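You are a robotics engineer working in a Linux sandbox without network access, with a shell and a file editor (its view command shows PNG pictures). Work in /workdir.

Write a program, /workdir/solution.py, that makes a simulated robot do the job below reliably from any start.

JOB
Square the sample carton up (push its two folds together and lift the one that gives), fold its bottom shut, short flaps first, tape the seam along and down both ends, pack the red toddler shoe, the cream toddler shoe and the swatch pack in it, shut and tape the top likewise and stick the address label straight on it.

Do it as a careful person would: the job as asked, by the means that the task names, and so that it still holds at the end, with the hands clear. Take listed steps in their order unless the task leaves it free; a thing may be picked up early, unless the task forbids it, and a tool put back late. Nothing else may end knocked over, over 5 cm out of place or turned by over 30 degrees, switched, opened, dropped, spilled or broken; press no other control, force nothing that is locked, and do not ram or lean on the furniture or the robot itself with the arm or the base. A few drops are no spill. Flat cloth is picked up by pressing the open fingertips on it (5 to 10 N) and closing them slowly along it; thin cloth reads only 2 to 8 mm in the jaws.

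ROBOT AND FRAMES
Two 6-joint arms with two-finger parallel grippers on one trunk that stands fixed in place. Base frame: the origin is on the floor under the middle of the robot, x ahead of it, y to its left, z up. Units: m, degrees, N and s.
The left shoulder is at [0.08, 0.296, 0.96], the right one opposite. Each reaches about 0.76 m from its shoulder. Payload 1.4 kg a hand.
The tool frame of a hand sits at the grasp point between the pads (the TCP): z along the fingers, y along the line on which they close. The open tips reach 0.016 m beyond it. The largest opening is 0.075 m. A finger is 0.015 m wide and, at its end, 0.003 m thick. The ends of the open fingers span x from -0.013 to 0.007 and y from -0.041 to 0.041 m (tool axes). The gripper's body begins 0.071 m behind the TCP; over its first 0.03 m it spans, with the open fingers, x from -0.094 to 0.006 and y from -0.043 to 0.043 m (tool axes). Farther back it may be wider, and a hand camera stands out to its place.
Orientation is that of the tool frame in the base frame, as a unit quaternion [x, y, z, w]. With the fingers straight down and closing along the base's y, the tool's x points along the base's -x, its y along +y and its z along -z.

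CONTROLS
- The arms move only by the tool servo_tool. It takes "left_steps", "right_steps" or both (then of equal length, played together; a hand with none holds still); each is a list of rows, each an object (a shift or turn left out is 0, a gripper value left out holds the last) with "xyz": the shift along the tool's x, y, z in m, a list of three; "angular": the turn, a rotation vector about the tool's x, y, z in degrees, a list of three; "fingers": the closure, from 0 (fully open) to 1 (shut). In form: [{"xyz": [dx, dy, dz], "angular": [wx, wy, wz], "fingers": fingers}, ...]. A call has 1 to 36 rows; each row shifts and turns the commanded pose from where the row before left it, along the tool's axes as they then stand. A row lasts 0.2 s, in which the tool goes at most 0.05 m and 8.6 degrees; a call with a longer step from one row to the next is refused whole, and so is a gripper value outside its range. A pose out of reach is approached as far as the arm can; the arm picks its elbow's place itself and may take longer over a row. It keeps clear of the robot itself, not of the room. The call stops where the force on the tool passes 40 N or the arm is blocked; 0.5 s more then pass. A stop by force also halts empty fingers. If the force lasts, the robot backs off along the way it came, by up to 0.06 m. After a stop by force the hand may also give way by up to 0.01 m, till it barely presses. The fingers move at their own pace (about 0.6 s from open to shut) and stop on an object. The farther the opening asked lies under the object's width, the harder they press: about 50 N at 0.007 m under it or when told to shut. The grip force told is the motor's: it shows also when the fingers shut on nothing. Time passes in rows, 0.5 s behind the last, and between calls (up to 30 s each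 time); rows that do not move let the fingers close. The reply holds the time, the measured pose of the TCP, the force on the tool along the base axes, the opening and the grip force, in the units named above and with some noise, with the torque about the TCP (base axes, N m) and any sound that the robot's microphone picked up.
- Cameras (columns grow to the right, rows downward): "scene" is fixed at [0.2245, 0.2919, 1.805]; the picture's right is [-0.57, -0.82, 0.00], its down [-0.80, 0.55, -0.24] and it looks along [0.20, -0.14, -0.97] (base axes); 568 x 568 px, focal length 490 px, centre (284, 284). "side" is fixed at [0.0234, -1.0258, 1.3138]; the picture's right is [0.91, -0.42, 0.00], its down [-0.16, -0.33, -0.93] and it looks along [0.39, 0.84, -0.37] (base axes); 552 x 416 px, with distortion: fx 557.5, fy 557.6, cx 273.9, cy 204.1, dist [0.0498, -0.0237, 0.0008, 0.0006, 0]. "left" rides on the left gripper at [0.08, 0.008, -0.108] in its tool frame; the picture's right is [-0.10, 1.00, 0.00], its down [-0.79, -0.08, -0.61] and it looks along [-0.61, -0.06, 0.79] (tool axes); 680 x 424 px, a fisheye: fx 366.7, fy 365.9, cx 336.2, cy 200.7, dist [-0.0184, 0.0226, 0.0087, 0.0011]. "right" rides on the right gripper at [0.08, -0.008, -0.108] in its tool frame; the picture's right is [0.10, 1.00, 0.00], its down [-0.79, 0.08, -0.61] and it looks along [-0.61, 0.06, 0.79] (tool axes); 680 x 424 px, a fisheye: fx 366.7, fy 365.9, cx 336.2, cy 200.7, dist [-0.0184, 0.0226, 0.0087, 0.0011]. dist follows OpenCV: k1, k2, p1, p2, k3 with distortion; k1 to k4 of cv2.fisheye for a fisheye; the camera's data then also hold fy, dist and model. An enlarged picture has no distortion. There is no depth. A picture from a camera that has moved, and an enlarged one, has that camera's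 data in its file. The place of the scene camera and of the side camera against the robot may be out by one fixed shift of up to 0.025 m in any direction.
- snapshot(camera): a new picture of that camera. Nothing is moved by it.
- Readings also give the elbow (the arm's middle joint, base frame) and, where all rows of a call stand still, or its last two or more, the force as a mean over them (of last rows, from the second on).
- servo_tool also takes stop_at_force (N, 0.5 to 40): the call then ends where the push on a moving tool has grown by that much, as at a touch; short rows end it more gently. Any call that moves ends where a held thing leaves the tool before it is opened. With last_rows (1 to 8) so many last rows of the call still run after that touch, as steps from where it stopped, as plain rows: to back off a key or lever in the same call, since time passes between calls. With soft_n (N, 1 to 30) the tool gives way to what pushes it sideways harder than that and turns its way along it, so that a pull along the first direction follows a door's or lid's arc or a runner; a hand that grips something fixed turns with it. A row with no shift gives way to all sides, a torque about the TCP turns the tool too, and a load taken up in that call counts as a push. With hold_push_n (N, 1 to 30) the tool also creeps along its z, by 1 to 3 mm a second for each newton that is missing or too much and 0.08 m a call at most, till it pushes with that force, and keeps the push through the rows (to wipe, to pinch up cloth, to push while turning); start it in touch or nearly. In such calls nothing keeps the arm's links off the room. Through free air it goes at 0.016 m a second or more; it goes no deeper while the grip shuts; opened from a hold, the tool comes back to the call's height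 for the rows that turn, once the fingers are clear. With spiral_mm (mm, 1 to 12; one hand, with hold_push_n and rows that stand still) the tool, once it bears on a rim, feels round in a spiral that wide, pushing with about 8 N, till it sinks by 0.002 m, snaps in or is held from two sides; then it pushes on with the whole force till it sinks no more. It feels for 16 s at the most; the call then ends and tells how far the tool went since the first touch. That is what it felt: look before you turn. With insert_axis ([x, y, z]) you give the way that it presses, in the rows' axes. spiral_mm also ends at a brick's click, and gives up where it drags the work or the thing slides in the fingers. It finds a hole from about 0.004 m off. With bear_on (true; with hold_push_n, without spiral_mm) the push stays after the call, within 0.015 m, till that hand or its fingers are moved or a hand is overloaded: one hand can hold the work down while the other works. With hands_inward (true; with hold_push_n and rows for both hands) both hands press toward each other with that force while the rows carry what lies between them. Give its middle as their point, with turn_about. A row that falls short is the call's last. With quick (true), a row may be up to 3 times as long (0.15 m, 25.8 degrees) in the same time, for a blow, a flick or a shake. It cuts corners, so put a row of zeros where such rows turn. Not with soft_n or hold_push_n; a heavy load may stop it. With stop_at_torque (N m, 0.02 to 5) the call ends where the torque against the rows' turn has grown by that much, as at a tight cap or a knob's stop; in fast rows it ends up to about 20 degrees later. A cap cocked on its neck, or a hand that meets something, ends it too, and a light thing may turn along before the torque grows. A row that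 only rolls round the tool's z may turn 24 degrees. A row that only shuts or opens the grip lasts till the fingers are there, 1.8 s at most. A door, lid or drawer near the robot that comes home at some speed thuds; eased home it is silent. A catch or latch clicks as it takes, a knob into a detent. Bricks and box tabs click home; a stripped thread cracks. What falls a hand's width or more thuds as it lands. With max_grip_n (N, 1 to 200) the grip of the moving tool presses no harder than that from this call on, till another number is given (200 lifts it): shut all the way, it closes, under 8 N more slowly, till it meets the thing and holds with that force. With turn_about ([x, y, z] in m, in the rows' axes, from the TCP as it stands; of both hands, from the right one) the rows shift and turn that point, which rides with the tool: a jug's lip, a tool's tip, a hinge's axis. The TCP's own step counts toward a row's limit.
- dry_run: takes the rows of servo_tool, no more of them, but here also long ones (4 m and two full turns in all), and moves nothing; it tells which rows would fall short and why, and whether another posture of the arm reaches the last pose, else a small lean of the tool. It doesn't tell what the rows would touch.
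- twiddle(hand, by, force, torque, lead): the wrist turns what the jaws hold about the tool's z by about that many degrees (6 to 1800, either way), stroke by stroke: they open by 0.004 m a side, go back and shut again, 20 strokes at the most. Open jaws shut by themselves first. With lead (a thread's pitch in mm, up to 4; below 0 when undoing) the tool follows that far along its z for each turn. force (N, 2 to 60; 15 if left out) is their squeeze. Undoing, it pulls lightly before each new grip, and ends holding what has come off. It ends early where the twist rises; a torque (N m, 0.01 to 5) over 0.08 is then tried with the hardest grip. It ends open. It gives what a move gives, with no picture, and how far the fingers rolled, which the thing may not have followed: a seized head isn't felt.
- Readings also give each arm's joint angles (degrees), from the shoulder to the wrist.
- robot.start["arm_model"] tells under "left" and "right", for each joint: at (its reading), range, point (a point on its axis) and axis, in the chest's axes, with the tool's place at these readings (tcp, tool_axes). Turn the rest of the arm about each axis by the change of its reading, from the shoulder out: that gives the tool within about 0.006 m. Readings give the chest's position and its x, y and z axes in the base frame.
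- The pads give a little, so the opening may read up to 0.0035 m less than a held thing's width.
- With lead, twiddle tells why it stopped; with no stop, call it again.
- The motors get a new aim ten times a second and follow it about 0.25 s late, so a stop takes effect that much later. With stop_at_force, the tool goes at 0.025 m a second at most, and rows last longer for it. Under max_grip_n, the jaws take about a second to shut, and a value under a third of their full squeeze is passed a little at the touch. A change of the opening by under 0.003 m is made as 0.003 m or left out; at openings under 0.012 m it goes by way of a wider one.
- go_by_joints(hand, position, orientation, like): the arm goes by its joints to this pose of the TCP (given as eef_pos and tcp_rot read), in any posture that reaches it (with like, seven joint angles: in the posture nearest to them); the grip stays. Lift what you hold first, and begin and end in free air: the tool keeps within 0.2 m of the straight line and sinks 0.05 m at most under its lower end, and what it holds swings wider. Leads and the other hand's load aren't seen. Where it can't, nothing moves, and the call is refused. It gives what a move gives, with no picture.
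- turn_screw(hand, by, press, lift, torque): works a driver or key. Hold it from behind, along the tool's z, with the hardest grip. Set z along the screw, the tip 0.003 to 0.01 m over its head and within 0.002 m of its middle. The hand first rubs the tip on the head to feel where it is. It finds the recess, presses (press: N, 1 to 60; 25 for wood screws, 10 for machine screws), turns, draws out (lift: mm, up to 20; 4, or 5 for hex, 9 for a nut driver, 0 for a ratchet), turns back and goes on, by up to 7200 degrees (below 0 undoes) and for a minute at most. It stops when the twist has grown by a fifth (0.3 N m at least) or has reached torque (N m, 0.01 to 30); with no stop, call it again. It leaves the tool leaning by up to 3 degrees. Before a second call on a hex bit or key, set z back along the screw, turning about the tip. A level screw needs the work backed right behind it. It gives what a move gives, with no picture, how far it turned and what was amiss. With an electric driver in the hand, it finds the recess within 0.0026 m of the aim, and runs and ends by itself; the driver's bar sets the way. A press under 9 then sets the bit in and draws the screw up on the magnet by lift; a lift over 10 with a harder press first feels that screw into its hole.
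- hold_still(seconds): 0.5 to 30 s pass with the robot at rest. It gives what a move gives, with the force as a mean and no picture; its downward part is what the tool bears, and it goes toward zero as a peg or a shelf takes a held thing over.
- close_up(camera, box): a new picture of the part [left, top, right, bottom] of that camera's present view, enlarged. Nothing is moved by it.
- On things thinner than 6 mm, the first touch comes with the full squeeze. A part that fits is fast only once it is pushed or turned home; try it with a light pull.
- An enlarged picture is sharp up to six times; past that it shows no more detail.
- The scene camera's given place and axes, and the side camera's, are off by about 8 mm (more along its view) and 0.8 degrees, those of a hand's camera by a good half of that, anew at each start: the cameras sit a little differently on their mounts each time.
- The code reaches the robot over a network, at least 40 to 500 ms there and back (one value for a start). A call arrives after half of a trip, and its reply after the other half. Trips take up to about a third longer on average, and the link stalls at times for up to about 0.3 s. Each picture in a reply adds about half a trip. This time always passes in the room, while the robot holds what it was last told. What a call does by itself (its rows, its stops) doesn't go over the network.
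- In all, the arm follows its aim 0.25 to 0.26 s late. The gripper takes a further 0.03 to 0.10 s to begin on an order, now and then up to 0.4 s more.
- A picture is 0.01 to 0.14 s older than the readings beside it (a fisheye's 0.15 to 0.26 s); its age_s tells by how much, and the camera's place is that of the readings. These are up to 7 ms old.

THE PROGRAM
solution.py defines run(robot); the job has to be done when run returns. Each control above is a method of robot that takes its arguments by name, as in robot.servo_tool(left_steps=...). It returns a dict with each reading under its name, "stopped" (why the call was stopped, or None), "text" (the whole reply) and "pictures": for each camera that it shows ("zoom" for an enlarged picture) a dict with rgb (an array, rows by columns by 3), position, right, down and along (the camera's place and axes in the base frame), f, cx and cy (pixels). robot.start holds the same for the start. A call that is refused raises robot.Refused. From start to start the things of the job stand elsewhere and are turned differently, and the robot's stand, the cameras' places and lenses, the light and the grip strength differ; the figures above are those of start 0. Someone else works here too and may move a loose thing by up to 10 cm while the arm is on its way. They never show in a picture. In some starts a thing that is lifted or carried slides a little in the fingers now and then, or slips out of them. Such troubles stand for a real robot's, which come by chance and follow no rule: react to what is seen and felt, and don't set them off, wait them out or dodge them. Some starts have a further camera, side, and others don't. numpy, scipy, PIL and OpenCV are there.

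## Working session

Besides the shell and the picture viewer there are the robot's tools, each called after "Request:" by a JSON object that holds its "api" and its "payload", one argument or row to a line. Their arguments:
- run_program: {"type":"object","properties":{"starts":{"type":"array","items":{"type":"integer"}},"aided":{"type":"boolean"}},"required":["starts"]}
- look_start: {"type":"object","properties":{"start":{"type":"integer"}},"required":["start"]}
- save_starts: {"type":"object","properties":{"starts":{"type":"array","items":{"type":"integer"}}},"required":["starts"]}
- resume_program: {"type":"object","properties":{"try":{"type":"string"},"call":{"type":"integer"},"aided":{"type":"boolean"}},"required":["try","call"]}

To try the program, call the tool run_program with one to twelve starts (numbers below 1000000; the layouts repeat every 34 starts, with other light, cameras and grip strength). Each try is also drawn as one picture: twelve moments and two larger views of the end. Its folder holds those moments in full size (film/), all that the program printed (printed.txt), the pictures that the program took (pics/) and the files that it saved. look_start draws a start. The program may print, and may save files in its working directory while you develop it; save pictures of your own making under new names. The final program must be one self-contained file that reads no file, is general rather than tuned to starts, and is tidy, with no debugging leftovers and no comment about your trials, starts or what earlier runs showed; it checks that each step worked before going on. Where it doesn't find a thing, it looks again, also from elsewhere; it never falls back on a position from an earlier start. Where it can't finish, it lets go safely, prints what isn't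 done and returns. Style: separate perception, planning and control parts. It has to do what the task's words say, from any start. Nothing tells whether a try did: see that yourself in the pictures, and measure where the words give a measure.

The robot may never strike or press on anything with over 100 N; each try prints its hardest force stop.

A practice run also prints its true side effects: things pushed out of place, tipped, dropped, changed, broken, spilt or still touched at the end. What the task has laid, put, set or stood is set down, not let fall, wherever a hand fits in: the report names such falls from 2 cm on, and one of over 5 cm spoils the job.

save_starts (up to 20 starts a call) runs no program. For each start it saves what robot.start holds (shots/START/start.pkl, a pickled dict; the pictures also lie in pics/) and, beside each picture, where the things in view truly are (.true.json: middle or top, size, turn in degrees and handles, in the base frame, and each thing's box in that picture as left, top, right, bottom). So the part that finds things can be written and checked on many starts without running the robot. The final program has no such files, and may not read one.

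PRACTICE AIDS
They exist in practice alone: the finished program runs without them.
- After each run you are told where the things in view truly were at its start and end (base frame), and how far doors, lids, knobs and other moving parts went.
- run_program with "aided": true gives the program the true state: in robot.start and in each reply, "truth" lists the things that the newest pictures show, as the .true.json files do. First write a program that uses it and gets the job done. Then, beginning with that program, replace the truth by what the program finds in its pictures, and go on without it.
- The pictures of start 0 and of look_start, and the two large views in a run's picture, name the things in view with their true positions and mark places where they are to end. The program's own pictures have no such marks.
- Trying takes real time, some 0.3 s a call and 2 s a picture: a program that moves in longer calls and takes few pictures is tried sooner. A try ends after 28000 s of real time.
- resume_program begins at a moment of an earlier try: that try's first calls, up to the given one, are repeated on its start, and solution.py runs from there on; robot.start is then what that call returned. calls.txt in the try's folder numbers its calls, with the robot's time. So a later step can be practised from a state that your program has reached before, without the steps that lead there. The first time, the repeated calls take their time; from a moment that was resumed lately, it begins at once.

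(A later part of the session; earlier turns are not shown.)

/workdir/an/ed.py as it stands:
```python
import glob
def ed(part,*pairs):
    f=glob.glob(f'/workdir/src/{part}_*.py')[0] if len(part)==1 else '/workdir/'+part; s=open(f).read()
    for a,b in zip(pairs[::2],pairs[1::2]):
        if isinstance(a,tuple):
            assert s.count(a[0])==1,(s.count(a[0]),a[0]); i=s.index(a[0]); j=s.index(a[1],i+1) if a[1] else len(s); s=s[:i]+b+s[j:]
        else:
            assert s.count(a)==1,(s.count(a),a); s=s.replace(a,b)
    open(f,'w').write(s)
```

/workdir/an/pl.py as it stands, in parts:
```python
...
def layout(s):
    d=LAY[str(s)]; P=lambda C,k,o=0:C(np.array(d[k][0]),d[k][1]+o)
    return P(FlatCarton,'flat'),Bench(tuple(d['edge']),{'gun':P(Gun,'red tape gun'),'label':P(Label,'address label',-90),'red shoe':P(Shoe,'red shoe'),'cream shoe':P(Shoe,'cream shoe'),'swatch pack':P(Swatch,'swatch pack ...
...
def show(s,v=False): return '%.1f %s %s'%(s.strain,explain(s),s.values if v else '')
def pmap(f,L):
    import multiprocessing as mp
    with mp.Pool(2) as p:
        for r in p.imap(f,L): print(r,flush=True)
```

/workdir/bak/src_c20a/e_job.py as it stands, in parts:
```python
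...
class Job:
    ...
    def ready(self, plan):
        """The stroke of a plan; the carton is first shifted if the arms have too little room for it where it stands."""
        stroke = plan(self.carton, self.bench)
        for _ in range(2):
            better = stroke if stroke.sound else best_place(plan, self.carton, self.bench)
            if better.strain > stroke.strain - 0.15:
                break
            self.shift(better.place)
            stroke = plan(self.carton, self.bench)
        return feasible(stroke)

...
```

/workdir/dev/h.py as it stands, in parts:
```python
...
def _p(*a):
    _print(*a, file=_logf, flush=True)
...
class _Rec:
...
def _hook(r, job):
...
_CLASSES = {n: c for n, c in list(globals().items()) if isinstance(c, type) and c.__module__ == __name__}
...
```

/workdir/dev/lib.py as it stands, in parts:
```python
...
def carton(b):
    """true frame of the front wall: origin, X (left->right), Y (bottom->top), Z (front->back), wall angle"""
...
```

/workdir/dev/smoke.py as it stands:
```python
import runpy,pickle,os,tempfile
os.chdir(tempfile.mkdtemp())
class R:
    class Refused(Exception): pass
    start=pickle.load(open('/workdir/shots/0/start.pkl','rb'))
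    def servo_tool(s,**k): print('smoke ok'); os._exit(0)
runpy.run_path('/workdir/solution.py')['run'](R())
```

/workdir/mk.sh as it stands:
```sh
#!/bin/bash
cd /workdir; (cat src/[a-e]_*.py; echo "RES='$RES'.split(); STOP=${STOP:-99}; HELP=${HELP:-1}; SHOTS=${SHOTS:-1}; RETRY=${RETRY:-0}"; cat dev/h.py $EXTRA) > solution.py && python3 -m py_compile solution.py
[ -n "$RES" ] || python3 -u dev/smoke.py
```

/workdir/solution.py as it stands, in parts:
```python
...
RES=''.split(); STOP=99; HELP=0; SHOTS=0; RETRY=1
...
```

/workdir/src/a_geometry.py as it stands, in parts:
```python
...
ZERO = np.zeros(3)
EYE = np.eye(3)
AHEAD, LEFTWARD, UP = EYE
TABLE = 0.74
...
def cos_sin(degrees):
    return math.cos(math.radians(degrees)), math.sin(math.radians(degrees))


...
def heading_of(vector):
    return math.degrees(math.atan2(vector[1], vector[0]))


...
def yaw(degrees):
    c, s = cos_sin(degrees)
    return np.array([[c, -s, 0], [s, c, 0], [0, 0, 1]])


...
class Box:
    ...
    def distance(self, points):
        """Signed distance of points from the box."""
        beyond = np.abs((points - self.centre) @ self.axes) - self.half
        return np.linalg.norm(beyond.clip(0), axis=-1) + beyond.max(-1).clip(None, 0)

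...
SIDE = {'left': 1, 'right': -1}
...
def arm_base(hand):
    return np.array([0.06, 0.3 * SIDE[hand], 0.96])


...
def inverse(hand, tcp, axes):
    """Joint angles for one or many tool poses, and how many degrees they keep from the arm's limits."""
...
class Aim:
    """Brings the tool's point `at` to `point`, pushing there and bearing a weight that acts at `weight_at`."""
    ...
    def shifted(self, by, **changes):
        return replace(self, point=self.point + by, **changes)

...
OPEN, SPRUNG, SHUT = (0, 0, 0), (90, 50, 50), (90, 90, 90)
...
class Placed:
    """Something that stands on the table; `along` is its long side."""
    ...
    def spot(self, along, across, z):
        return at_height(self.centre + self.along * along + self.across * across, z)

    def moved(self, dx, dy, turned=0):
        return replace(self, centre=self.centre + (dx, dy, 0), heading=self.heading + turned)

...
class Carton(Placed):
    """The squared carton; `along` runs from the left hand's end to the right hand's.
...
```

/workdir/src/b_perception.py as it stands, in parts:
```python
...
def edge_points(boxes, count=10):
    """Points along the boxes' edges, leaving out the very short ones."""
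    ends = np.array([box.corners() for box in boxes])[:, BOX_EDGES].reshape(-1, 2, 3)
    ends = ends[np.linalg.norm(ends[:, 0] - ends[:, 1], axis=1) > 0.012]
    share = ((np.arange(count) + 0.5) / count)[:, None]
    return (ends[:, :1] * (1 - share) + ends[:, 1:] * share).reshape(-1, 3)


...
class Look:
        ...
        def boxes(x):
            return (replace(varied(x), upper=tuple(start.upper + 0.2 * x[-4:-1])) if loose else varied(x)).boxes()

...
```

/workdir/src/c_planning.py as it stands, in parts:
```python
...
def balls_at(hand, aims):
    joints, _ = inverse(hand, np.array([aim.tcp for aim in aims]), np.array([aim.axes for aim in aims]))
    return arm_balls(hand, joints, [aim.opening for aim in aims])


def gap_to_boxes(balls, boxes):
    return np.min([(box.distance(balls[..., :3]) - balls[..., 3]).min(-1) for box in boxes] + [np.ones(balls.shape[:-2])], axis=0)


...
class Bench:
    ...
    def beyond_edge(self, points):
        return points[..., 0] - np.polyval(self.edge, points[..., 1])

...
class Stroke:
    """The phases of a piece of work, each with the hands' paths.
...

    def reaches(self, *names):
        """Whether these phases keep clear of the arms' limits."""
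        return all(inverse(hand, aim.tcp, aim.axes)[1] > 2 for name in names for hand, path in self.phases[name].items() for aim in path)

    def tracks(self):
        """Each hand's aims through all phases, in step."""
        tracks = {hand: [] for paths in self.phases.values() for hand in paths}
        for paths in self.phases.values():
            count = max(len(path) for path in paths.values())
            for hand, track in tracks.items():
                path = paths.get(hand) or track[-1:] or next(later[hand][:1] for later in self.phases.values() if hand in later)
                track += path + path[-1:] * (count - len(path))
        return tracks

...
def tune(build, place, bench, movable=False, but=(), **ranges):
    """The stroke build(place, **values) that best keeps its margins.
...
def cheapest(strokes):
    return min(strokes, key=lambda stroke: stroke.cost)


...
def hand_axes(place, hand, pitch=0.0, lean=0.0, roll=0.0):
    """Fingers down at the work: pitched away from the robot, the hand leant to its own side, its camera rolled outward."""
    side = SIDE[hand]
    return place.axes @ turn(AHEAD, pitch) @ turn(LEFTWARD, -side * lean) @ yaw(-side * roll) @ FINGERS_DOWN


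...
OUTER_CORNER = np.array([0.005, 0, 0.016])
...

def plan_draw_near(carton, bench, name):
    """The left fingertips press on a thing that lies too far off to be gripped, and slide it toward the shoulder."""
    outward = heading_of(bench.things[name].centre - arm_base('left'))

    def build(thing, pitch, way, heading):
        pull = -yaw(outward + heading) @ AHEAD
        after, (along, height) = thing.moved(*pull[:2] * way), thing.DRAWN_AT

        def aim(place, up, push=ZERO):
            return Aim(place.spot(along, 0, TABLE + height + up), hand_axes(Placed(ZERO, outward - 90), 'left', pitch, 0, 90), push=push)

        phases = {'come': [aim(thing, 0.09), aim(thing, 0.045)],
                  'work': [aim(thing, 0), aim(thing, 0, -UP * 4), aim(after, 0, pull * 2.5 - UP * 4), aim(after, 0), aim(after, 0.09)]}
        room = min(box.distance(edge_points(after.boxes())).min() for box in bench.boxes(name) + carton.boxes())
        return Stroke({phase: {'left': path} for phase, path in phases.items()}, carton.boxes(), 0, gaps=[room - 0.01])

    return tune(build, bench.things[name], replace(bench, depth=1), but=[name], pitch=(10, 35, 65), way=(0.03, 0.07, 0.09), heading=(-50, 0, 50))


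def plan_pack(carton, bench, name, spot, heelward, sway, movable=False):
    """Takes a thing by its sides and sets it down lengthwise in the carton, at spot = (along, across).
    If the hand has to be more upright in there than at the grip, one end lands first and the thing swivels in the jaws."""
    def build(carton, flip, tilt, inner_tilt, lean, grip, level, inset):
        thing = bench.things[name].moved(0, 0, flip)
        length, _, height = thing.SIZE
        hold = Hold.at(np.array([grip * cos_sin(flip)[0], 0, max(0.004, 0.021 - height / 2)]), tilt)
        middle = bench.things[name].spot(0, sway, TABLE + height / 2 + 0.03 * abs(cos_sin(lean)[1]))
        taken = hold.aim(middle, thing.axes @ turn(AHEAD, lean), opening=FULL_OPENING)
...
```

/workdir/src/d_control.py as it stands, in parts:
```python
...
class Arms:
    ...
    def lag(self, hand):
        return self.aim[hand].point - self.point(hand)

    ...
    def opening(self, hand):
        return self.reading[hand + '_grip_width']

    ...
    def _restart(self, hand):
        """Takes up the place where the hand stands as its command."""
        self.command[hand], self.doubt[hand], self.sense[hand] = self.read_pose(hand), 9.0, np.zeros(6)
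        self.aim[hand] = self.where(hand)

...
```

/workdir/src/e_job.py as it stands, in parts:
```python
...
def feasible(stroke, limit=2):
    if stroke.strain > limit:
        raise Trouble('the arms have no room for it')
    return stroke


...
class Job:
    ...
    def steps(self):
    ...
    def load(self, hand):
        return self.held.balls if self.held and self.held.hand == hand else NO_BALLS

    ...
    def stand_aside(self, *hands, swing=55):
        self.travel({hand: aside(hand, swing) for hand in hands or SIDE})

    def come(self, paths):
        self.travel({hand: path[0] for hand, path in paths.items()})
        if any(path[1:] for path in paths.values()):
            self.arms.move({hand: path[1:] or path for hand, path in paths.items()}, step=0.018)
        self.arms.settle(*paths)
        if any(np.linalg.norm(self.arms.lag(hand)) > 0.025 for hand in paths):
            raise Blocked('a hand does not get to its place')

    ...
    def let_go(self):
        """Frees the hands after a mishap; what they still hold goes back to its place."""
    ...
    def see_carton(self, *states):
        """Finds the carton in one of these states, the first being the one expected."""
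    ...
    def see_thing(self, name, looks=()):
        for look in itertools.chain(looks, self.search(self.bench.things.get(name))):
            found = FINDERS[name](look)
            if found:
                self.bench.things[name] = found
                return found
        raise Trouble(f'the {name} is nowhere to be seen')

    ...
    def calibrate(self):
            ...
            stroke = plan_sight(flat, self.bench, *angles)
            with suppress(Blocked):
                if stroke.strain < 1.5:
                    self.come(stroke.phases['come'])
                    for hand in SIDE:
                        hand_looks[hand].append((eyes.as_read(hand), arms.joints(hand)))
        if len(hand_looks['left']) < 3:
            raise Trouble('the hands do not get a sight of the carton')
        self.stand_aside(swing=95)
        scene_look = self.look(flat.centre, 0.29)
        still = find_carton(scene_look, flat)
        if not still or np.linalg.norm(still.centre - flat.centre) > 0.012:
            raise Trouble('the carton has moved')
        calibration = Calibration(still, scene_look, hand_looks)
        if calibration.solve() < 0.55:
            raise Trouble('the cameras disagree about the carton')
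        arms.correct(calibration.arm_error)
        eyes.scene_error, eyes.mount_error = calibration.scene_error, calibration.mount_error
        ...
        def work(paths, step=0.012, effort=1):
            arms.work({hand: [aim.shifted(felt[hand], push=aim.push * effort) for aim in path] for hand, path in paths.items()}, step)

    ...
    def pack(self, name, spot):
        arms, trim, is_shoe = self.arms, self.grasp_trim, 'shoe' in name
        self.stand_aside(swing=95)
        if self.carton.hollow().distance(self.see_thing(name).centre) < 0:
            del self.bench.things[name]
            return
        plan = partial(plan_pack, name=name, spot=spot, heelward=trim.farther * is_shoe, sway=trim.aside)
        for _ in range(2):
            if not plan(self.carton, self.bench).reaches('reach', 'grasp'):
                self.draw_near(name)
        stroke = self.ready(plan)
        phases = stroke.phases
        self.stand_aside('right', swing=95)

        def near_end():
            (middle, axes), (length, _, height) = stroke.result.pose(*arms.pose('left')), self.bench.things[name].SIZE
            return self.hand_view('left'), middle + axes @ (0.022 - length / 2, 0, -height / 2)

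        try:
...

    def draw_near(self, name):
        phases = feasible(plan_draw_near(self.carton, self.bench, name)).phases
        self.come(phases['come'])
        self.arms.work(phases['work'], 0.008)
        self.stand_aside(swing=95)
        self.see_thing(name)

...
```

```bash
cd /workdir/an && grep -n "reaches(" ../src/*.py; python3 - <<'EOF'
from ed import ed
ed('c',
('    def reaches(self, *names):','    def tracks(self):'),
'''    def gets_to(self, name, boxes):
        """Whether a phase is within the arms' limits, with the hands at most brushing the boxes."""
        return all(inverse(hand, aim.tcp, aim.axes)[1] > 2 and gap_to_boxes(balls_at(hand, [aim]), boxes)[0] > -0.007
                   for hand, path in self.phases[name].items() for aim in path)

''',
('def plan_draw_near','def plan_pack'),
'''def plan_draw_clear(carton, bench, name):
    """The left fingertips press on a thing that lies too far off or too close to another, and slide it to where it can be gripped."""
    outward = heading_of(bench.things[name].centre - arm_base('left'))

    def build(thing, pitch, way, heading):
        pull = -yaw(outward + heading) @ AHEAD
        after, (along, height) = thing.moved(*pull[:2] * way), thing.DRAWN_AT

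        def aim(place, up, push=ZERO):
            return Aim(place.spot(along, 0, TABLE + height + up), hand_axes(Placed(ZERO, outward - 90), 'left', pitch, 0, 90), push=push)

        def room(share):
            outline = edge_points(thing.moved(*pull[:2] * way * share).boxes())
            return min(box.distance(outline).min() for box in deep.boxes(name) + carton.boxes())

        phases = {'come': [aim(thing, 0.09), aim(thing, 0.045)],
                  'touch': [aim(thing, 0)],
                  'work': [aim(thing, 0, -UP * 4), aim(after, 0, pull * 2.5 - UP * 4), aim(after, 0), aim(after, 0.09)]}
        depth = bench.beyond_edge(after.centre)
        return Stroke({phase: {'left': path} for phase, path in phases.items()}, carton.boxes(), 0,
                      gaps=[room(1) - 0.012, room(0.3) - min(room(0), 0) + 0.005, depth - 0.05, bench.depth - 0.05 - depth])

    deep = replace(bench, depth=1)
    return cheapest(tune(build, bench.things[name], deep, but=[name], pitch=(10, 35, 65), way=(0.03, 0.07, 0.09), heading=headings)
                    for headings in ((-100, 0, 100), (60, 60, 160), (-160, -60, -60)))


''')
ed('e',
'''            if not plan(self.carton, self.bench).reaches('reach', 'grasp'):
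                self.draw_near(name)
''','''            stroke = plan(self.carton, self.bench)
            if all(stroke.gets_to(phase, self.bench.boxes(name)[1:]) for phase in ('reach', 'grasp')):
                break
            self.draw_clear(name)
''',
('    def draw_near(self, name):','        self.stand_aside(swing=95)\n        self.see_thing(name)'),
'''    def draw_clear(self, name):
        arms, phases = self.arms, feasible(plan_draw_clear(self.carton, self.bench, name)).phases
        self.come(phases['come'])
        arms.work(phases['touch'], 0.008)
        felt = UP * max(-arms.lag('left')[2] - 0.004, 0)
        arms.work({'left': [aim.shifted(felt) for aim in phases['work']['left']]}, 0.008)
''')
EOF
grep -n "draw_near" -r ../src ../dev/*.py fake2.py far.py; cat far.py; cat fake2.py | head -60
```

```text
../src/c_planning.py:105:    def reaches(self, *names):
../src/e_job.py:724:            if not plan(self.carton, self.bench).reaches('reach', 'grasp'):
far.py:11:            if not s.reaches('reach','grasp'): out.append('%s%d R%.2f %s'%(name[:3],k,R,(lambda s:show(s)+str(list(s.values.values())))(plan_draw_near(c,b,name))))
from pl import *
def one(n):
    flat,b=layout(n); rg=np.random.default_rng(n); c=Carton(np.array([.42,-.1,.74]),-90,OPEN,SHUT); out=[]
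    for name,spot in (('swatch pack',(.081,0)),('red shoe',(.041,.034)),('cream shoe',(.041,-.031))):
        t0=b.things[name]
        for k in range(4):
            a=heading_of(t0.centre-arm_base('left'))+(k-2)*50; d=.09*(k>0)
            b.things[name]=t0.moved(*np.array(cos_sin(a))*d,rg.normal()*15*(k>0)); R=np.linalg.norm((b.things[name].centre-arm_base('left'))[:2])
            if R<.5: continue
            s=plan_pack(c,b,name,spot,0,0)
            if not s.reaches('reach','grasp'): out.append('%s%d R%.2f %s'%(name[:3],k,R,(lambda s:show(s)+str(list(s.values.values())))(plan_draw_near(c,b,name))))
        b.things[name]=t0
    return '%d '%n+' | '.join(out) if out else ''
pmap(one,range(34))
"""dry check of the job with an ideal robot and ideal sight"""
from pl import *
import pl as PL
m=src('a','b','c','d','e'); from scipy.spatial.transform import Rotation as Rot
def one(n):
    flat,bench=layout(n); cv=lambda o:getattr(m,type(o).__name__)(o.centre,o.heading); out=[]
    class Fake:
        class Refused(Exception): pass
        def __init__(s): s.start=pickle.load(open(f'/workdir/shots/{n}/start.pkl','rb')); s.r=dict(s.start,text='heard rip',stopped=None); s.calls=0
        def servo_tool(s,**kw):
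            for h in SIDE:
                p=np.array(s.r[h+'_eef_pos']); R=Rot.from_quat(s.r[h+'_tcp_rot'])
                for row in kw.get(h+'_steps',[]):
                    p=p+R.apply(row.get('xyz',[0,0,0])); R=R*Rot.from_rotvec(np.radians(row.get('angular',[0,0,0])))
                    if 'fingers' in row: s.r[h+'_grip_width']=(1-row['fingers'])*.075 or {25:.04,200:.02}.get(kw.get('max_grip_n'),0)
                s.r[h+'_eef_pos']=p; s.r[h+'_tcp_rot']=R.as_quat(); s.r[h+'_joint angles']=np.insert(inverse(h,p,R.as_matrix())[0],2,0)
            s.calls+=1; s.r['time']+=.8+.2*len(kw.get('left_steps') or kw['right_steps']); return dict(s.r)
        def hold_still(s,seconds): s.r['time']+=seconds; return dict(s.r)
    r=Fake(); m.JOINT_FRICTION=m.JOINT_FRICTION*0; m.JOINT_STIFFNESS=m.JOINT_STIFFNESS*0+1e3; j=m.Job(r)
    def sc(e,*a): j.carton=e
    j.see_carton=sc; j.see_thing=lambda n,*a:j.bench.things[n]; j.look=lambda *a:None; m.find_label_on_carton=lambda l,c,*a:(m.label_on(c,0),c); m.find_label_on_feeder=lambda l:None; j.hand_view=lambda h:None; m.is_background=lambda v:False; m.find_held_gun=lambda *a:(0,m.ZERO); m.find_carton=lambda *a,**k:None; m.taped=lambda *a:[True]*12; j.holds=lambda *a:True; j.long_flap_angles=lambda:j.carton.upper[1:]
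    fr=M.find_route; hd=m.Job.handle
    def h2(s,*o):
        if s.strain>1.1: out.append('[handle %.1f]'%s.strain)
        if 'squeeze' in s.phases and s.result.lying==j.carton.lying:
            mid=lambda q:sum(s.phases['work'][h][int(round(q*8))].point for h in m.SIDE)/2; w=np.r_[(s.result.centre-j.carton.centre)[:2],s.result.heading-j.carton.heading]; g=np.min([j.bench.room_for(j.carton.moved(*w*k)) for k in np.linspace(0,1,9)],0)
            ds={k:min(b.distance(m.edge_points([j.carton.moved(*(mid(q)-mid(0))[:2],w[2]*q).block((-.12,.12),(-.085,.085),.02,.075)])).min() for b in v.boxes() for q in np.linspace(0,1,9)) for k,v in j.bench.things.items()}; k=min(ds,key=ds.get); out.extend(['[%s %d: %s h%d + %s]'%(k,ds[k]*1000,(j.carton.centre[:2]*1000).round(),j.carton.heading,(w*(1000,1000,1)).round())]*int(ds[k]<.016)); out.extend(['[edge %d]'%(g[0]*1000)]*int(g[0]<-.04))
        hd(j,s,*o)
    j.handle=h2
    def r2(p):
        s=m.Job.ready(j,p)
        if s.strain>1: out.append('[strain %.1f]'%s.strain)
        return s
    j.ready=r2
    def fr2(*a):
        w=fr(*a)
        if w[1]>.003: out.append('[route %s %d]'%(a[0][0],w[1]*1000))
        z=forward(a[0],w[0])[0][:,2]
        if len(a[4]) and z.max()>max(z[0],z[-1])+.07: out.append('[high %s %.2f]'%(j.held.name[:3],z.max()))
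        return w
    m.find_route=fr2
    j.stand_aside(swing=70)
    for a in m.SIGHTS: j.come(m.plan_sight(cv(flat),j.bench,*a).phases['come'])
    j.stand_aside(swing=95); j.carton=cv(flat); j.bench=m.Bench(bench.edge,{k:cv(v) for k,v in bench.things.items()}); j.gun_home=j.bench.things['gun']; t0=time.time()
    for i,(name,step) in list(enumerate(j.steps()))[1:]:
        out.append('%d:'%i)
        try: step()
        except m.Trouble as e: out.append('TROUBLE %s'%e); break
    out=[o for o,p in zip(out,out[1:]+[':']) if not(o[-1]==p[-1]==':')]
    return '%d cpu %d calls %d t %d '%(n,time.time()-t0,r.calls,r.r['time'])+' '.join(out)
pmap(one,[int(a) for a in sys.argv[1:]] or range(34))
```

```bash
cd /workdir/an && python3 - <<'EOF'
from ed import ed
ed('c',
('        depth = bench.beyond_edge(after.centre)','def plan_pack'),
'''        return Stroke({phase: {'left': path} for phase, path in phases.items()}, carton.boxes(), 0,
                      gaps=[room(1) - 0.012, room(0.3) - min(room(0), 0) + 0.005, bench.beyond_edge(after.centre) - 0.04])

    deep = replace(bench, depth=1)
    return tune(build, bench.things[name], deep, but=[name], pitch=(10, 35, 65), way=(0.03, 0.07, 0.09), heading=(-110, 0, 110, 2))


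''')
EOF
cat > far.py <<'EOF'
from pl import *
def one(n):
    flat,b=layout(n); rg=np.random.default_rng(n); c=Carton(np.array([.42,-.1,.74]),-90,OPEN,SHUT); out=[]
    for name,spot in (('swatch pack',(.081,0)),('red shoe',(.041,.034)),('cream shoe',(.041,-.031))):
        t0=b.things[name]
        for k in range(3):
            if k==1: a=heading_of(t0.centre-arm_base('left'))+rg.uniform(-50,50); b.things[name]=t0.moved(*np.array(cos_sin(a))*.09,rg.normal()*15)
            if k==2:
                for _ in range(3000):
                    t=t0.moved(*rg.uniform(-.12,.12,2),rg.normal()*30); g=min(x.distance(edge_points(t.boxes())).min() for x in b.boxes(name)[1:])
                    if -.002<g<.004 and b.beyond_edge(t.centre)>.04: break
                else: continue
                b.things[name]=t
            R=np.linalg.norm((b.things[name].centre-arm_base('left'))[:2])
            if R<.5 and k==1: continue
            o=''
            for _ in range(3):
                s=plan_pack(c,b,name,spot,0,0)
                if all(s.gets_to(p,b.boxes(name)[1:]) for p in ('reach','grasp')): break
                if _==2: o+=' STILL'; break
                d=plan_draw_clear(c,b,name); v=d.values; o+=' (%s w%.2f h%d)'%(show(d) if d.strain>1 else '',v['way'],v['heading'])
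                t=b.things[name]; b.things[name]=t.moved(*(-yaw(heading_of(t.centre-arm_base('left'))+v['heading'])@AHEAD)[:2]*v['way'])
            if o: out.append('%s%d'%(name[:3],k)+o)
        del b.things[name]
    return '%d '%n+' | '.join(out) if out else ''
pmap(one,range(34))
EOF
time python3 far.py | grep .
```

```text
0 red2 (1.9 l:cream shoe@touch 1.0 gap0 1.9 gap1 0.6  w0.06 h30) ( w0.07 h8)
2 red2 (2.7 l:cream shoe@work 1.6 gap0 2.7 gap1 1.6  w0.07 h4)
4 swa1 ( w0.07 h0)
5 red2 (2.1 l:cream shoe@work 1.1 gap0 2.1 gap1 0.7  w0.04 h23)
6 red2 ( w0.09 h39)
7 red2 (2.4 l:cream shoe@touch 1.7 gap0 2.4 gap1 0.6  w0.07 h2) (2.4 l:cream shoe@touch 1.5 gap0 2.4 gap1 0.6  w0.07 h18)
8 swa1 (2.2 l:cream shoe@touch 2.2 gap1 0.6  w0.09 h-17)
11 red2 ( w0.07 h39)
15 red1 ( w0.07 h0)
17 red2 (1.9 l:cream shoe@touch 1.6 gap0 1.9 gap1 0.6  w0.06 h41) (1.7 gap0 1.7 gap1 0.8  w0.08 h2)
18 swa1 ( w0.07 h0) | red2 ( w0.07 h0)
20 cre2 ( w0.07 h0)
21 swa2 ( w0.07 h52)
23 swa2 ( w0.08 h-79)
24 cre2 ( w0.07 h0) ( w0.07 h16)
25 red2 ( w0.07 h80)
28 swa2 ( w0.04 h102)
30 swa1 ( w0.07 h0) | swa2 (1.0 l:gun@touch 1.0  w0.07 h-84)
31 cre1 ( w0.07 h0)
33 swa1 ( w0.07 h0)
real	1m10.143s
user	2m14.036s
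sys	0m0.126s
```

```bash
cd /workdir/an && python3 - <<'EOF'
from ed import ed
ed('e',"feasible(plan_draw_clear(self.carton, self.bench, name)).phases","feasible(plan_draw_clear(self.carton, self.bench, name), 3).phases")
EOF
cd .. && sed -n '/^def run/,$p' dev/h.py; sed -n 326,334p runs/108_start182/calls.txt | cut -c1-120
cat > dev/x182.py <<'EOF'
def run(robot):
    global _logf
    _logf = open('trace.txt', 'w'); r = _Rec(robot, 0)
    class U(_pk.Unpickler):
        def persistent_load(s, i): return r if i == 'robot' else _CLASSES[i]
    first, job, _T = U(open(f'/workdir/runs/{RES[0]}/ck{RES[1]}.pkl', 'rb')).load()
    a = job.arms; a.reading = robot.start
    for h in SIDE: a.aim[h] = Aim(ZERO, EYE, a.opening(h), at=OUTER_CORNER); a._restart(h)
    globals()['print'] = _print2; _hook(r, job); _p('=== 9 x')
    job.carton = replace(job.carton.moved(-0.04, 0.05), heading=-68.4); job.let_go(); job.see_carton(job.carton)
    for i, (name, step) in list(enumerate(job.steps()))[9:13]:
        _p('===', i, name); step()
EOF
RES="108_start182 310" EXTRA=dev/x182.py HELP=0 SHOTS=0 RETRY=1 ./mk.sh
```

```text
def run(robot):
    global _logf
    _logf = open('trace.txt', 'w'); r = _Rec(robot, int(RES[1]) if RES else 0); first = 0
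    class P(_pk.Pickler):
        def persistent_id(s, o): return 'robot' if o is r else o.__name__ if isinstance(o, type) and _CLASSES.get(o.__name__) is o else None
    class U(_pk.Unpickler):
        def persistent_load(s, i): return r if i == 'robot' else _CLASSES[i]
    if RES: first, job, r.T = U(open(f'/workdir/runs/{RES[0]}/ck{RES[1]}.pkl', 'rb')).load()
    else: job = Job(r)
    for k in ('carton', 'station'):
        c = getattr(job, k)
        if isinstance(c, Carton) and len(c.upper) == 2: setattr(job, k, replace(c, upper=c.upper + c.upper[1:], lower=c.lower + c.lower[1:]))
    for k, v in vars(Job(r) if not RES else _blank_job()).items(): vars(job).setdefault(k, v)
    vars(job.roller_trim).setdefault('offsets', ROLLER_SWAYS); vars(job.grasp_trim).setdefault('offsets', GRASP_SWAYS)
    globals()['TRIES'] = TRIES if RETRY else 1; globals()['print'] = _print2; _hook(r, job); t0 = _time.time()
    for i, (name, step) in list(enumerate(job.steps()))[first:STOP]:
        job.arms.reading = {k: v for k, v in job.arms.reading.items() if k != 'pictures'}; job.eyes.scene.rgb = job.eyes.scene.rgb[..., :0]
        P(open(f'ck{r.calls}.pkl', 'wb')).dump((i, job, r.T)); _p(f'=== {i} {name} (call {r.calls}, real {_time.time() - t0:.0f}s)')
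        try: step()
        except Exception as e:
            _p(_tb.format_exc()[-900:] if not isinstance(e, Trouble) else 'TROUBLE %s' % e); print('FAILED', i, name, repr(e)[:200]); r.snapshot(camera='scene'); return
    print('done', r.time)
326 858.9 s servo_tool
327 861.0 s servo_tool
328 862.1 s hold_still
329 865.0 s servo_tool
330 868.6 s servo_tool
331 871.6 s servo_tool
332 871.6 s close_up
333 874.9 s servo_tool
334 875.0 s close_up
```

Request:
{"api": "resume_program", "payload": {
  "try": "108_start182",
  "call": 331,
  "aided": true
}}

```text
start 182: the program ran to its end; ended at 1155 s after 99 calls; force stops 0; side effects: none; picture: runs/109_start182/film.png
truly, at the start (base frame, m): sample carton middle [0.399, -0.018, 0.742], turned -79.0 degrees; toddler shoe middle [0.435, 0.33, 0.762], turned 5.0 degrees; sample carton inside top [0.356, -0.027, 0.828], turned -79.0 degrees; toddler shoe middle [0.308, 0.409, 0.763], turned 174.0 degrees; swatch pack middle [0.657, 0.311, 0.752], turned 22.0 degrees; address label middle [0.512, -0.409, 0.815], turned -92.0 degrees; sample carton front bottom flap middle [0.307, -0.036, 0.742], turned to 0.0 degrees (shut 90.0, open 0.0); sample carton left bottom flap middle [0.304, -0.001, 0.749], turned to 0.0 degrees (shut 90.0, open 0.0); sample carton back bottom flap middle [0.34, -0.203, 0.752], turned to 0.0 degrees (shut 90.0, open 0.0); sample carton left wall middle [0.393, 0.016, 0.749], turned to 2.0 degrees (shut 90.0, open 0.0); sample carton back wall middle [0.432, -0.185, 0.752], turned to 178.0 degrees (shut 90.0, open 0.0); sample carton front top flap middle [0.492, -0.001, 0.742], turned to 0.0 degrees (shut 90.0, open 0.0); sample carton left top flap middle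 [0.481, 0.033, 0.749], turned to 0.0 degrees (shut 90.0, open 0.0); sample carton back top flap middle [0.524, -0.167, 0.752], turned to 0.0 degrees (shut 90.0, open 0.0); red tape gun middle [0.428, 0.179, 0.769], turned 13.0 degrees; label feeder middle [0.538, -0.41, 0.777], turned -92.0 degrees
truly, at the end (base frame, m): sample carton middle [0.433, -0.013, 0.792], turned -71.0 degrees; toddler shoe middle [0.397, -0.072, 0.761], turned -73.0 degrees; sample carton inside top [0.351, -0.04, 0.748], turned -71.0 degrees; toddler shoe middle [0.332, -0.085, 0.768], turned 105.0 degrees; swatch pack middle [0.325, 0.035, 0.76], turned 110.0 degrees; address label middle [0.512, -0.409, 0.815], turned -92.0 degrees; sample carton back top flap middle [0.303, -0.06, 0.869], turned to 53.0 degrees (shut 90.0, open 0.0); sample carton front top flap middle [0.401, -0.024, 0.869], turned to 53.0 degrees (shut 90.0, open 0.0); sample carton right top flap middle [0.376, -0.117, 0.84], turned to 88.4 degrees (shut 90.0, open 0.0); sample carton left top flap middle [0.327, 0.033, 0.84], turned to 88.4 degrees (shut 90.0, open 0.0); sample carton back wall middle [0.27, -0.071, 0.792], turned to 91.2 degrees (shut 90.0, open 0.0); sample carton right wall middle [0.39, -0.157, 0.792], turned to 88.8 degrees (shut 90.0, open 0.0); sample carton back bottom flap middle [0.311, -0.057, 0.742], turned to 90.0 degrees (shut 90.0, open 0.0); sample carton left wall middle [0.313, 0.074, 0.792], turned to 88.8 degrees (shut 90.0, open 0.0); sample carton front bottom flap middle [0.393, -0.026, 0.742], turned to 90.0 degrees (shut 90.0, open 0.0); sample carton right bottom flap middle [0.376, -0.117, 0.745], turned to 89.8 degrees (shut 90.0, open 0.0)
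truly, parts that move: sample carton front bottom flap turns from 90 (shut) to 0 (open) degrees: 0 at the start, 0 to 90.5 on the way, 90 at the end; sample carton left bottom flap turns from 90 (shut) to 0 (open) degrees: 0 at the start, 0 to 151.6 on the way, 89.8 at the end; sample carton back bottom flap turns from 90 (shut) to 0 (open) degrees: 0 at the start, -3.6 to 90.6 on the way, 90 at the end; sample carton left wall turns from 90 (shut) to 0 (open) degrees: 2 at the start, 2 to 135 on the way, 88.8 at the end; sample carton back wall turns from 90 (shut) to 0 (open) degrees: 178 at the start, 45 to 178 on the way, 91.2 at the end; sample carton front top flap turns from 90 (shut) to 0 (open) degrees: 0 at the start, 0 to 90.3 on the way, 53 at the end; sample carton left top flap turns from 90 (shut) to 0 (open) degrees: 0 at the start, 0 to 115.9 on the way, 88.4 at the end; sample carton back top flap turns from 90 (shut) to 0 (open) degrees: 0 at the start, -2.2 to 90.3 on the way, 53 at the end
```

```bash
cd /workdir && sed -n '/^=== 9 /,/^=== 10 /p' runs/109_start182/trace.txt | grep -v "settle\|follow\|pic " | sed 's/ c\[.*t:[-0-9,]*//' | cut -c1-140 | head -50; cat src/[a-e]_*.py > solution.py; python3 an/lint.py; rm -rf bak/src_c24a; cp -r src bak/src_c24a; cd an; python3 fake2.py 0 4 8 15
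```

```text
=== 9 x
  1  875s draw_back.let_go         l[-2 2 5] r[-7 11 3] b:-,-,-,- t:-,-,-,-  
   SEE carton 0.2s [373 -53] -68.4   
=== 9 pack the red shoe
   SEE red shoe [417 247] 33.6 err [3 -2] -2.4  
  7  890s come.draw_clear          l[0 -2 0]  
  8  892s draw_clear.TOUCH         l[-23 5 -22]  
  9  898s draw_clear               l[-1 1 -5]  
   SEE red shoe [351 260] 37.3 err [2 -1] -1.7  
   PLAN strain 0.32
 14  918s come.grasp               l[2 -1 0]  
 15  920s grasp.GRASP              l[1 -1 1]  
 16 grip left 0.000 -> 0.0370 ('red shoe', True, 'in tool', '[-3 -3 11]', 'at', '[351 258 755]', 38.0, 169)
 18  926s lift.take2.pack.LIFT     l[1 0 1] H[-3 -1 12] y38 t169 
   BG [317.  66.] [0.55 0.57 0.54]
 22  935s pack                     l[-2 -3 7] H[-4 -5 15] y-67 t165 
 23  937s pack                     l[0 -1 -4] H[-4 -4 16] y-67 t165 
 24  939s pack                     l[-2 1 -1] H[-5 -6 16] y-68 t165 
 25  940s pack                     l[-1 1 -1] H[-4 -6 15] y-68 t165 
 26  942s pack                     l[1 0 2] H[-4 -3 15] y-67 t165 
 27  943s pack                     l[-2 2 -3] H[-3 -3 15] y-67 t165 
 28  945s pack.SET                 l[-1 3 -3] H[-3 -3 15] y-68 t166 
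 29 grip left 0.051 -> 0.0515 ('red shoe', True, 'in tool', '[1 0 16]', 'at', '[419 -79 761]', -70.0, 176)
 30  950s pack.GO                  l[0 0 9]  
   SEE carton 0.9s NONE   
   SEE carton 0.1s [373 -53] -68.4   
=== 10 pack the cream shoe
Counter({130: 74, 140: 11, 150: 1}) 2979
0 cpu 42 calls 365 t 1274 
4 cpu 46 calls 373 t 1278 8: [edge -48] [edge -48]
8 cpu 77 calls 360 t 1265 14: [strain 1.3] [high lab 1.06]
15 cpu 69 calls 368 t 1257 14: [strain 1.0]
```

Request:
{"api": "run_program", "payload": {
  "starts": [218,219,220,221,222,223,224,225,226,227,228,229]
}}

```text
start 218: the program ran to its end; ended at 1749 s after 563 calls; force stops 0; side effects: none; picture: runs/110_start218/film.png
truly, at the start (base frame, m): toddler shoe middle [0.439, 0.289, 0.762], turned -5.0 degrees; sample carton inside top [0.427, -0.017, 0.828], turned -97.0 degrees; toddler shoe middle [0.571, 0.35, 0.763], turned 166.0 degrees; swatch pack middle [0.427, 0.465, 0.752], turned 52.0 degrees; address label middle [0.39, -0.406, 0.815], turned -97.0 degrees; label feeder middle [0.415, -0.409, 0.777], turned -97.0 degrees; sample carton right bottom flap middle [0.358, -0.215, 0.745], turned to -0.0 degrees (shut 90.0, open 0.0); sample carton back bottom flap middle [0.358, -0.18, 0.752], turned to 0.0 degrees (shut 90.0, open 0.0); sample carton back wall middle [0.451, -0.191, 0.752], turned to 178.0 degrees (shut 90.0, open 0.0); sample carton back top flap middle [0.544, -0.203, 0.752], turned to 0.0 degrees (shut 90.0, open 0.0); cream jar middle [0.246, -0.786, 0.763], turned -97.0 degrees; buffing brush middle [0.318, -0.83, 0.761], turned -93.0 degrees
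truly, at the end (base frame, m): sample carton middle [0.321, -0.121, 0.792], turned 62.0 degrees; toddler shoe middle [0.38, -0.104, 0.768], turned 63.0 degrees; sample carton inside top [0.398, -0.161, 0.748], turned 62.0 degrees; toddler shoe middle [0.435, -0.145, 0.768], turned -116.0 degrees; swatch pack middle [0.364, -0.237, 0.76], turned -119.0 degrees; address label middle [0.361, -0.142, 0.845], turned -27.0 degrees; label feeder middle [0.416, -0.409, 0.777], turned -97.0 degrees; cream jar middle [0.246, -0.786, 0.763], turned -97.0 degrees; sample carton left wall middle [0.341, -0.27, 0.792], turned to 90.6 degrees (shut 90.0, open 0.0); sample carton left top flap middle [0.362, -0.232, 0.839], turned to 89.9 degrees (shut 90.0, open 0.0); buffing brush middle [0.318, -0.83, 0.761], turned -93.0 degrees; cream jar middle [0.236, -0.865, 0.763], turned -97.0 degrees; sample carton left bottom flap middle [0.362, -0.232, 0.745], turned to 89.7 degrees (shut 90.0, open 0.0)
truly, parts that move: sample carton right bottom flap turns from 90 (shut) to 0 (open) degrees: -0 at the start, -0 to 161.6 on the way, 89.7 at the end; sample carton back bottom flap turns from 90 (shut) to 0 (open) degrees: 0 at the start, -4.5 to 90.6 on the way, 90 at the end; sample carton back wall turns from 90 (shut) to 0 (open) degrees: 178 at the start, 45 to 178 on the way, 89.4 at the end; sample carton back top flap turns from 90 (shut) to 0 (open) degrees: 0 at the start, -1.2 to 90.3 on the way, 90.1 at the end; sample carton left bottom flap turns from 90 (shut) to 0 (open) degrees: 0 at the start, 0 to 155.3 on the way, 89.7 at the end; sample carton front bottom flap turns from 90 (shut) to 0 (open) degrees: 0 at the start, 0 to 90.5 on the way, 90 at the end; sample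 carton left wall turns from 90 (shut) to 0 (open) degrees: 2 at the start, 2 to 135 on the way, 90.6 at the end; sample carton left top flap turns from 90 (shut) to 0 (open) degrees: 0 at the start, -1.1 to 115.8 on the way, 89.9 at the end
Trying again: what the fingers held has left them.
Trying again: a flap does not go down.
The carton is packed, taped and labelled.

start 219: the program ran to its end; ended at 1584 s after 587 calls; force stops 0; side effects: none; picture: runs/110_start219/film.png
truly, at the start (base frame, m): toddler shoe middle [0.651, 0.368, 0.762], turned 7.0 degrees; sample carton inside top [0.323, -0.037, 0.828], turned -79.0 degrees; toddler shoe middle [0.297, 0.407, 0.763], turned 74.0 degrees; swatch pack middle [0.397, 0.338, 0.752], turned 37.0 degrees; address label middle [0.434, -0.396, 0.815], turned -118.0 degrees; sample carton left bottom flap middle [0.272, -0.011, 0.749], turned to 0.0 degrees (shut 90.0, open 0.0); sample carton front bottom flap middle [0.275, -0.046, 0.742], turned to 0.0 degrees (shut 90.0, open 0.0); sample carton left wall middle [0.36, 0.005, 0.749], turned to 2.0 degrees (shut 90.0, open 0.0); sample carton back bottom flap middle [0.306, -0.213, 0.752], turned to 0.0 degrees (shut 90.0, open 0.0); sample carton back wall middle [0.399, -0.196, 0.752], turned to 178.0 degrees (shut 90.0, open 0.0); sample carton left top flap middle [0.449, 0.022, 0.749], turned to 0.0 degrees (shut 90.0, open 0.0); sample carton front top flap middle [0.459, -0.012, 0.742], turned to 0.0 degrees (shut 90.0, open 0.0); sample carton right bottom flap middle [0.317, -0.247, 0.745], turned to -0.0 degrees (shut 90.0, open 0.0); sample carton right wall middle [0.405, -0.231, 0.745], turned to 2.0 degrees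 (shut 90.0, open 0.0); sample carton back top flap middle [0.491, -0.179, 0.752], turned to 0.0 degrees (shut 90.0, open 0.0); red tape gun middle [0.445, 0.153, 0.769], turned 7.0 degrees
truly, at the end (base frame, m): sample carton middle [0.332, -0.099, 0.792], turned 60.0 degrees; toddler shoe middle [0.4, -0.081, 0.768], turned 61.0 degrees; sample carton inside top [0.407, -0.142, 0.748], turned 60.0 degrees; toddler shoe middle [0.45, -0.108, 0.769], turned 62.0 degrees; swatch pack middle [0.38, -0.209, 0.76], turned -119.0 degrees; address label middle [0.38, -0.111, 0.845], turned -28.0 degrees; label feeder middle [0.457, -0.408, 0.777], turned -119.0 degrees; cream jar middle [0.241, -0.803, 0.763], turned -93.0 degrees; sample carton left wall middle [0.348, -0.245, 0.792], turned to 87.7 degrees (shut 90.0, open 0.0); sample carton left top flap middle [0.368, -0.206, 0.839], turned to 89.9 degrees (shut 90.0, open 0.0); buffing brush middle [0.316, -0.842, 0.761], turned -89.0 degrees
truly, parts that move: sample carton left bottom flap turns from 90 (shut) to 0 (open) degrees: 0 at the start, 0 to 152.5 on the way, 89.7 at the end; sample carton front bottom flap turns from 90 (shut) to 0 (open) degrees: 0 at the start, 0 to 90.8 on the way, 90 at the end; sample carton left wall turns from 90 (shut) to 0 (open) degrees: 2 at the start, 2 to 135 on the way, 87.7 at the end; sample carton back bottom flap turns from 90 (shut) to 0 (open) degrees: 0 at the start, -17.6 to 90.7 on the way, 90 at the end; sample carton back wall turns from 90 (shut) to 0 (open) degrees: 178 at the start, 45 to 178 on the way, 92.3 at the end; sample carton left top flap turns from 90 (shut) to 0 (open) degrees: 0 at the start, -0.9 to 115.4 on the way, 89.9 at the end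; sample carton front top flap turns from 90 (shut) to 0 (open) degrees: 0 at the start, 0 to 90.3 on the way, 89.8 at the end; sample carton right bottom flap turns from 90 (shut) to 0 (open) degrees: -0 at the start, -0 to 164.6 on the way, 89.7 at the end
The carton is packed, taped and labelled.

start 220: the program ran to its end; ended at 1559 s after 566 calls; force stops 0; side effects: none; picture: runs/110_start220/film.png
truly, at the start (base frame, m): sample carton middle [0.426, -0.048, 0.742], turned -88.0 degrees; toddler shoe middle [0.346, 0.286, 0.762], turned 3.0 degrees; sample carton inside top [0.381, -0.049, 0.828], turned -88.0 degrees; toddler shoe middle [0.28, 0.42, 0.763], turned 75.0 degrees; swatch pack middle [0.546, 0.348, 0.752], turned -28.0 degrees; address label middle [0.436, -0.432, 0.815], turned -95.0 degrees; red tape gun middle [0.432, 0.157, 0.769], turned 11.0 degrees; sample carton front bottom flap middle [0.332, -0.05, 0.742], turned to 0.0 degrees (shut 90.0, open 0.0); sample carton left bottom flap middle [0.335, -0.015, 0.749], turned to 0.0 degrees (shut 90.0, open 0.0); sample carton back bottom flap middle [0.337, -0.22, 0.752], turned to 0.0 degrees (shut 90.0, open 0.0); sample carton left wall middle [0.425, -0.012, 0.749], turned to 2.0 degrees (shut 90.0, open 0.0); sample carton back wall middle [0.43, -0.217, 0.752], turned to 178.0 degrees (shut 90.0, open 0.0); sample carton front top flap middle [0.519, -0.045, 0.742], turned to 0.0 degrees (shut 90.0, open 0.0); sample carton left top flap middle [0.515, -0.01, 0.749], turned to 0.0 degrees (shut 90.0, open 0.0); sample carton back top flap middle [0.524, -0.215, 0.752], turned to 0.0 degrees (shut 90.0, open 0.0); label feeder middle [0.462,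 -0.435, 0.777], turned -95.0 degrees
truly, at the end (base frame, m): sample carton middle [0.307, -0.083, 0.792], turned 56.0 degrees; toddler shoe middle [0.37, -0.072, 0.768], turned 56.0 degrees; sample carton inside top [0.379, -0.132, 0.748], turned 56.0 degrees; toddler shoe middle [0.433, -0.11, 0.768], turned -121.0 degrees; swatch pack middle [0.337, -0.194, 0.76], turned -124.0 degrees; address label middle [0.346, -0.109, 0.845], turned -31.0 degrees; label feeder middle [0.462, -0.435, 0.777], turned -95.0 degrees; sample carton left wall middle [0.312, -0.231, 0.792], turned to 88.2 degrees (shut 90.0, open 0.0); sample carton left top flap middle [0.335, -0.194, 0.839], turned to 90.0 degrees (shut 90.0, open 0.0); cream jar middle [0.304, -0.805, 0.763], turned -89.0 degrees
truly, parts that move: sample carton front bottom flap turns from 90 (shut) to 0 (open) degrees: 0 at the start, 0 to 90.8 on the way, 90 at the end; sample carton left bottom flap turns from 90 (shut) to 0 (open) degrees: 0 at the start, 0 to 154.8 on the way, 89.7 at the end; sample carton back bottom flap turns from 90 (shut) to 0 (open) degrees: 0 at the start, -4.6 to 90.7 on the way, 90 at the end; sample carton left wall turns from 90 (shut) to 0 (open) degrees: 2 at the start, 2 to 135 on the way, 88.2 at the end; sample carton back wall turns from 90 (shut) to 0 (open) degrees: 178 at the start, 45 to 178 on the way, 91.8 at the end; sample carton front top flap turns from 90 (shut) to 0 (open) degrees: 0 at the start, 0 to 90.3 on the way, 90.2 at the end; sample carton left top flap turns from 90 (shut) to 0 (open) degrees: 0 at the start, -0.7 to 115.6 on the way, 90 at the end; sample carton back top flap turns from 90 (shut) to 0 (open) degrees: 0 at the start, -1.7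 to 90.3 on the way, 90.2 at the end
Trying again: the fingers missed the cream shoe.
Trying again: a flap does not go down.
The carton is packed, taped and labelled.

start 221: the program ran to its end; ended at 1580 s after 568 calls; force stops 0; side effects: none; picture: runs/110_start221/film.png
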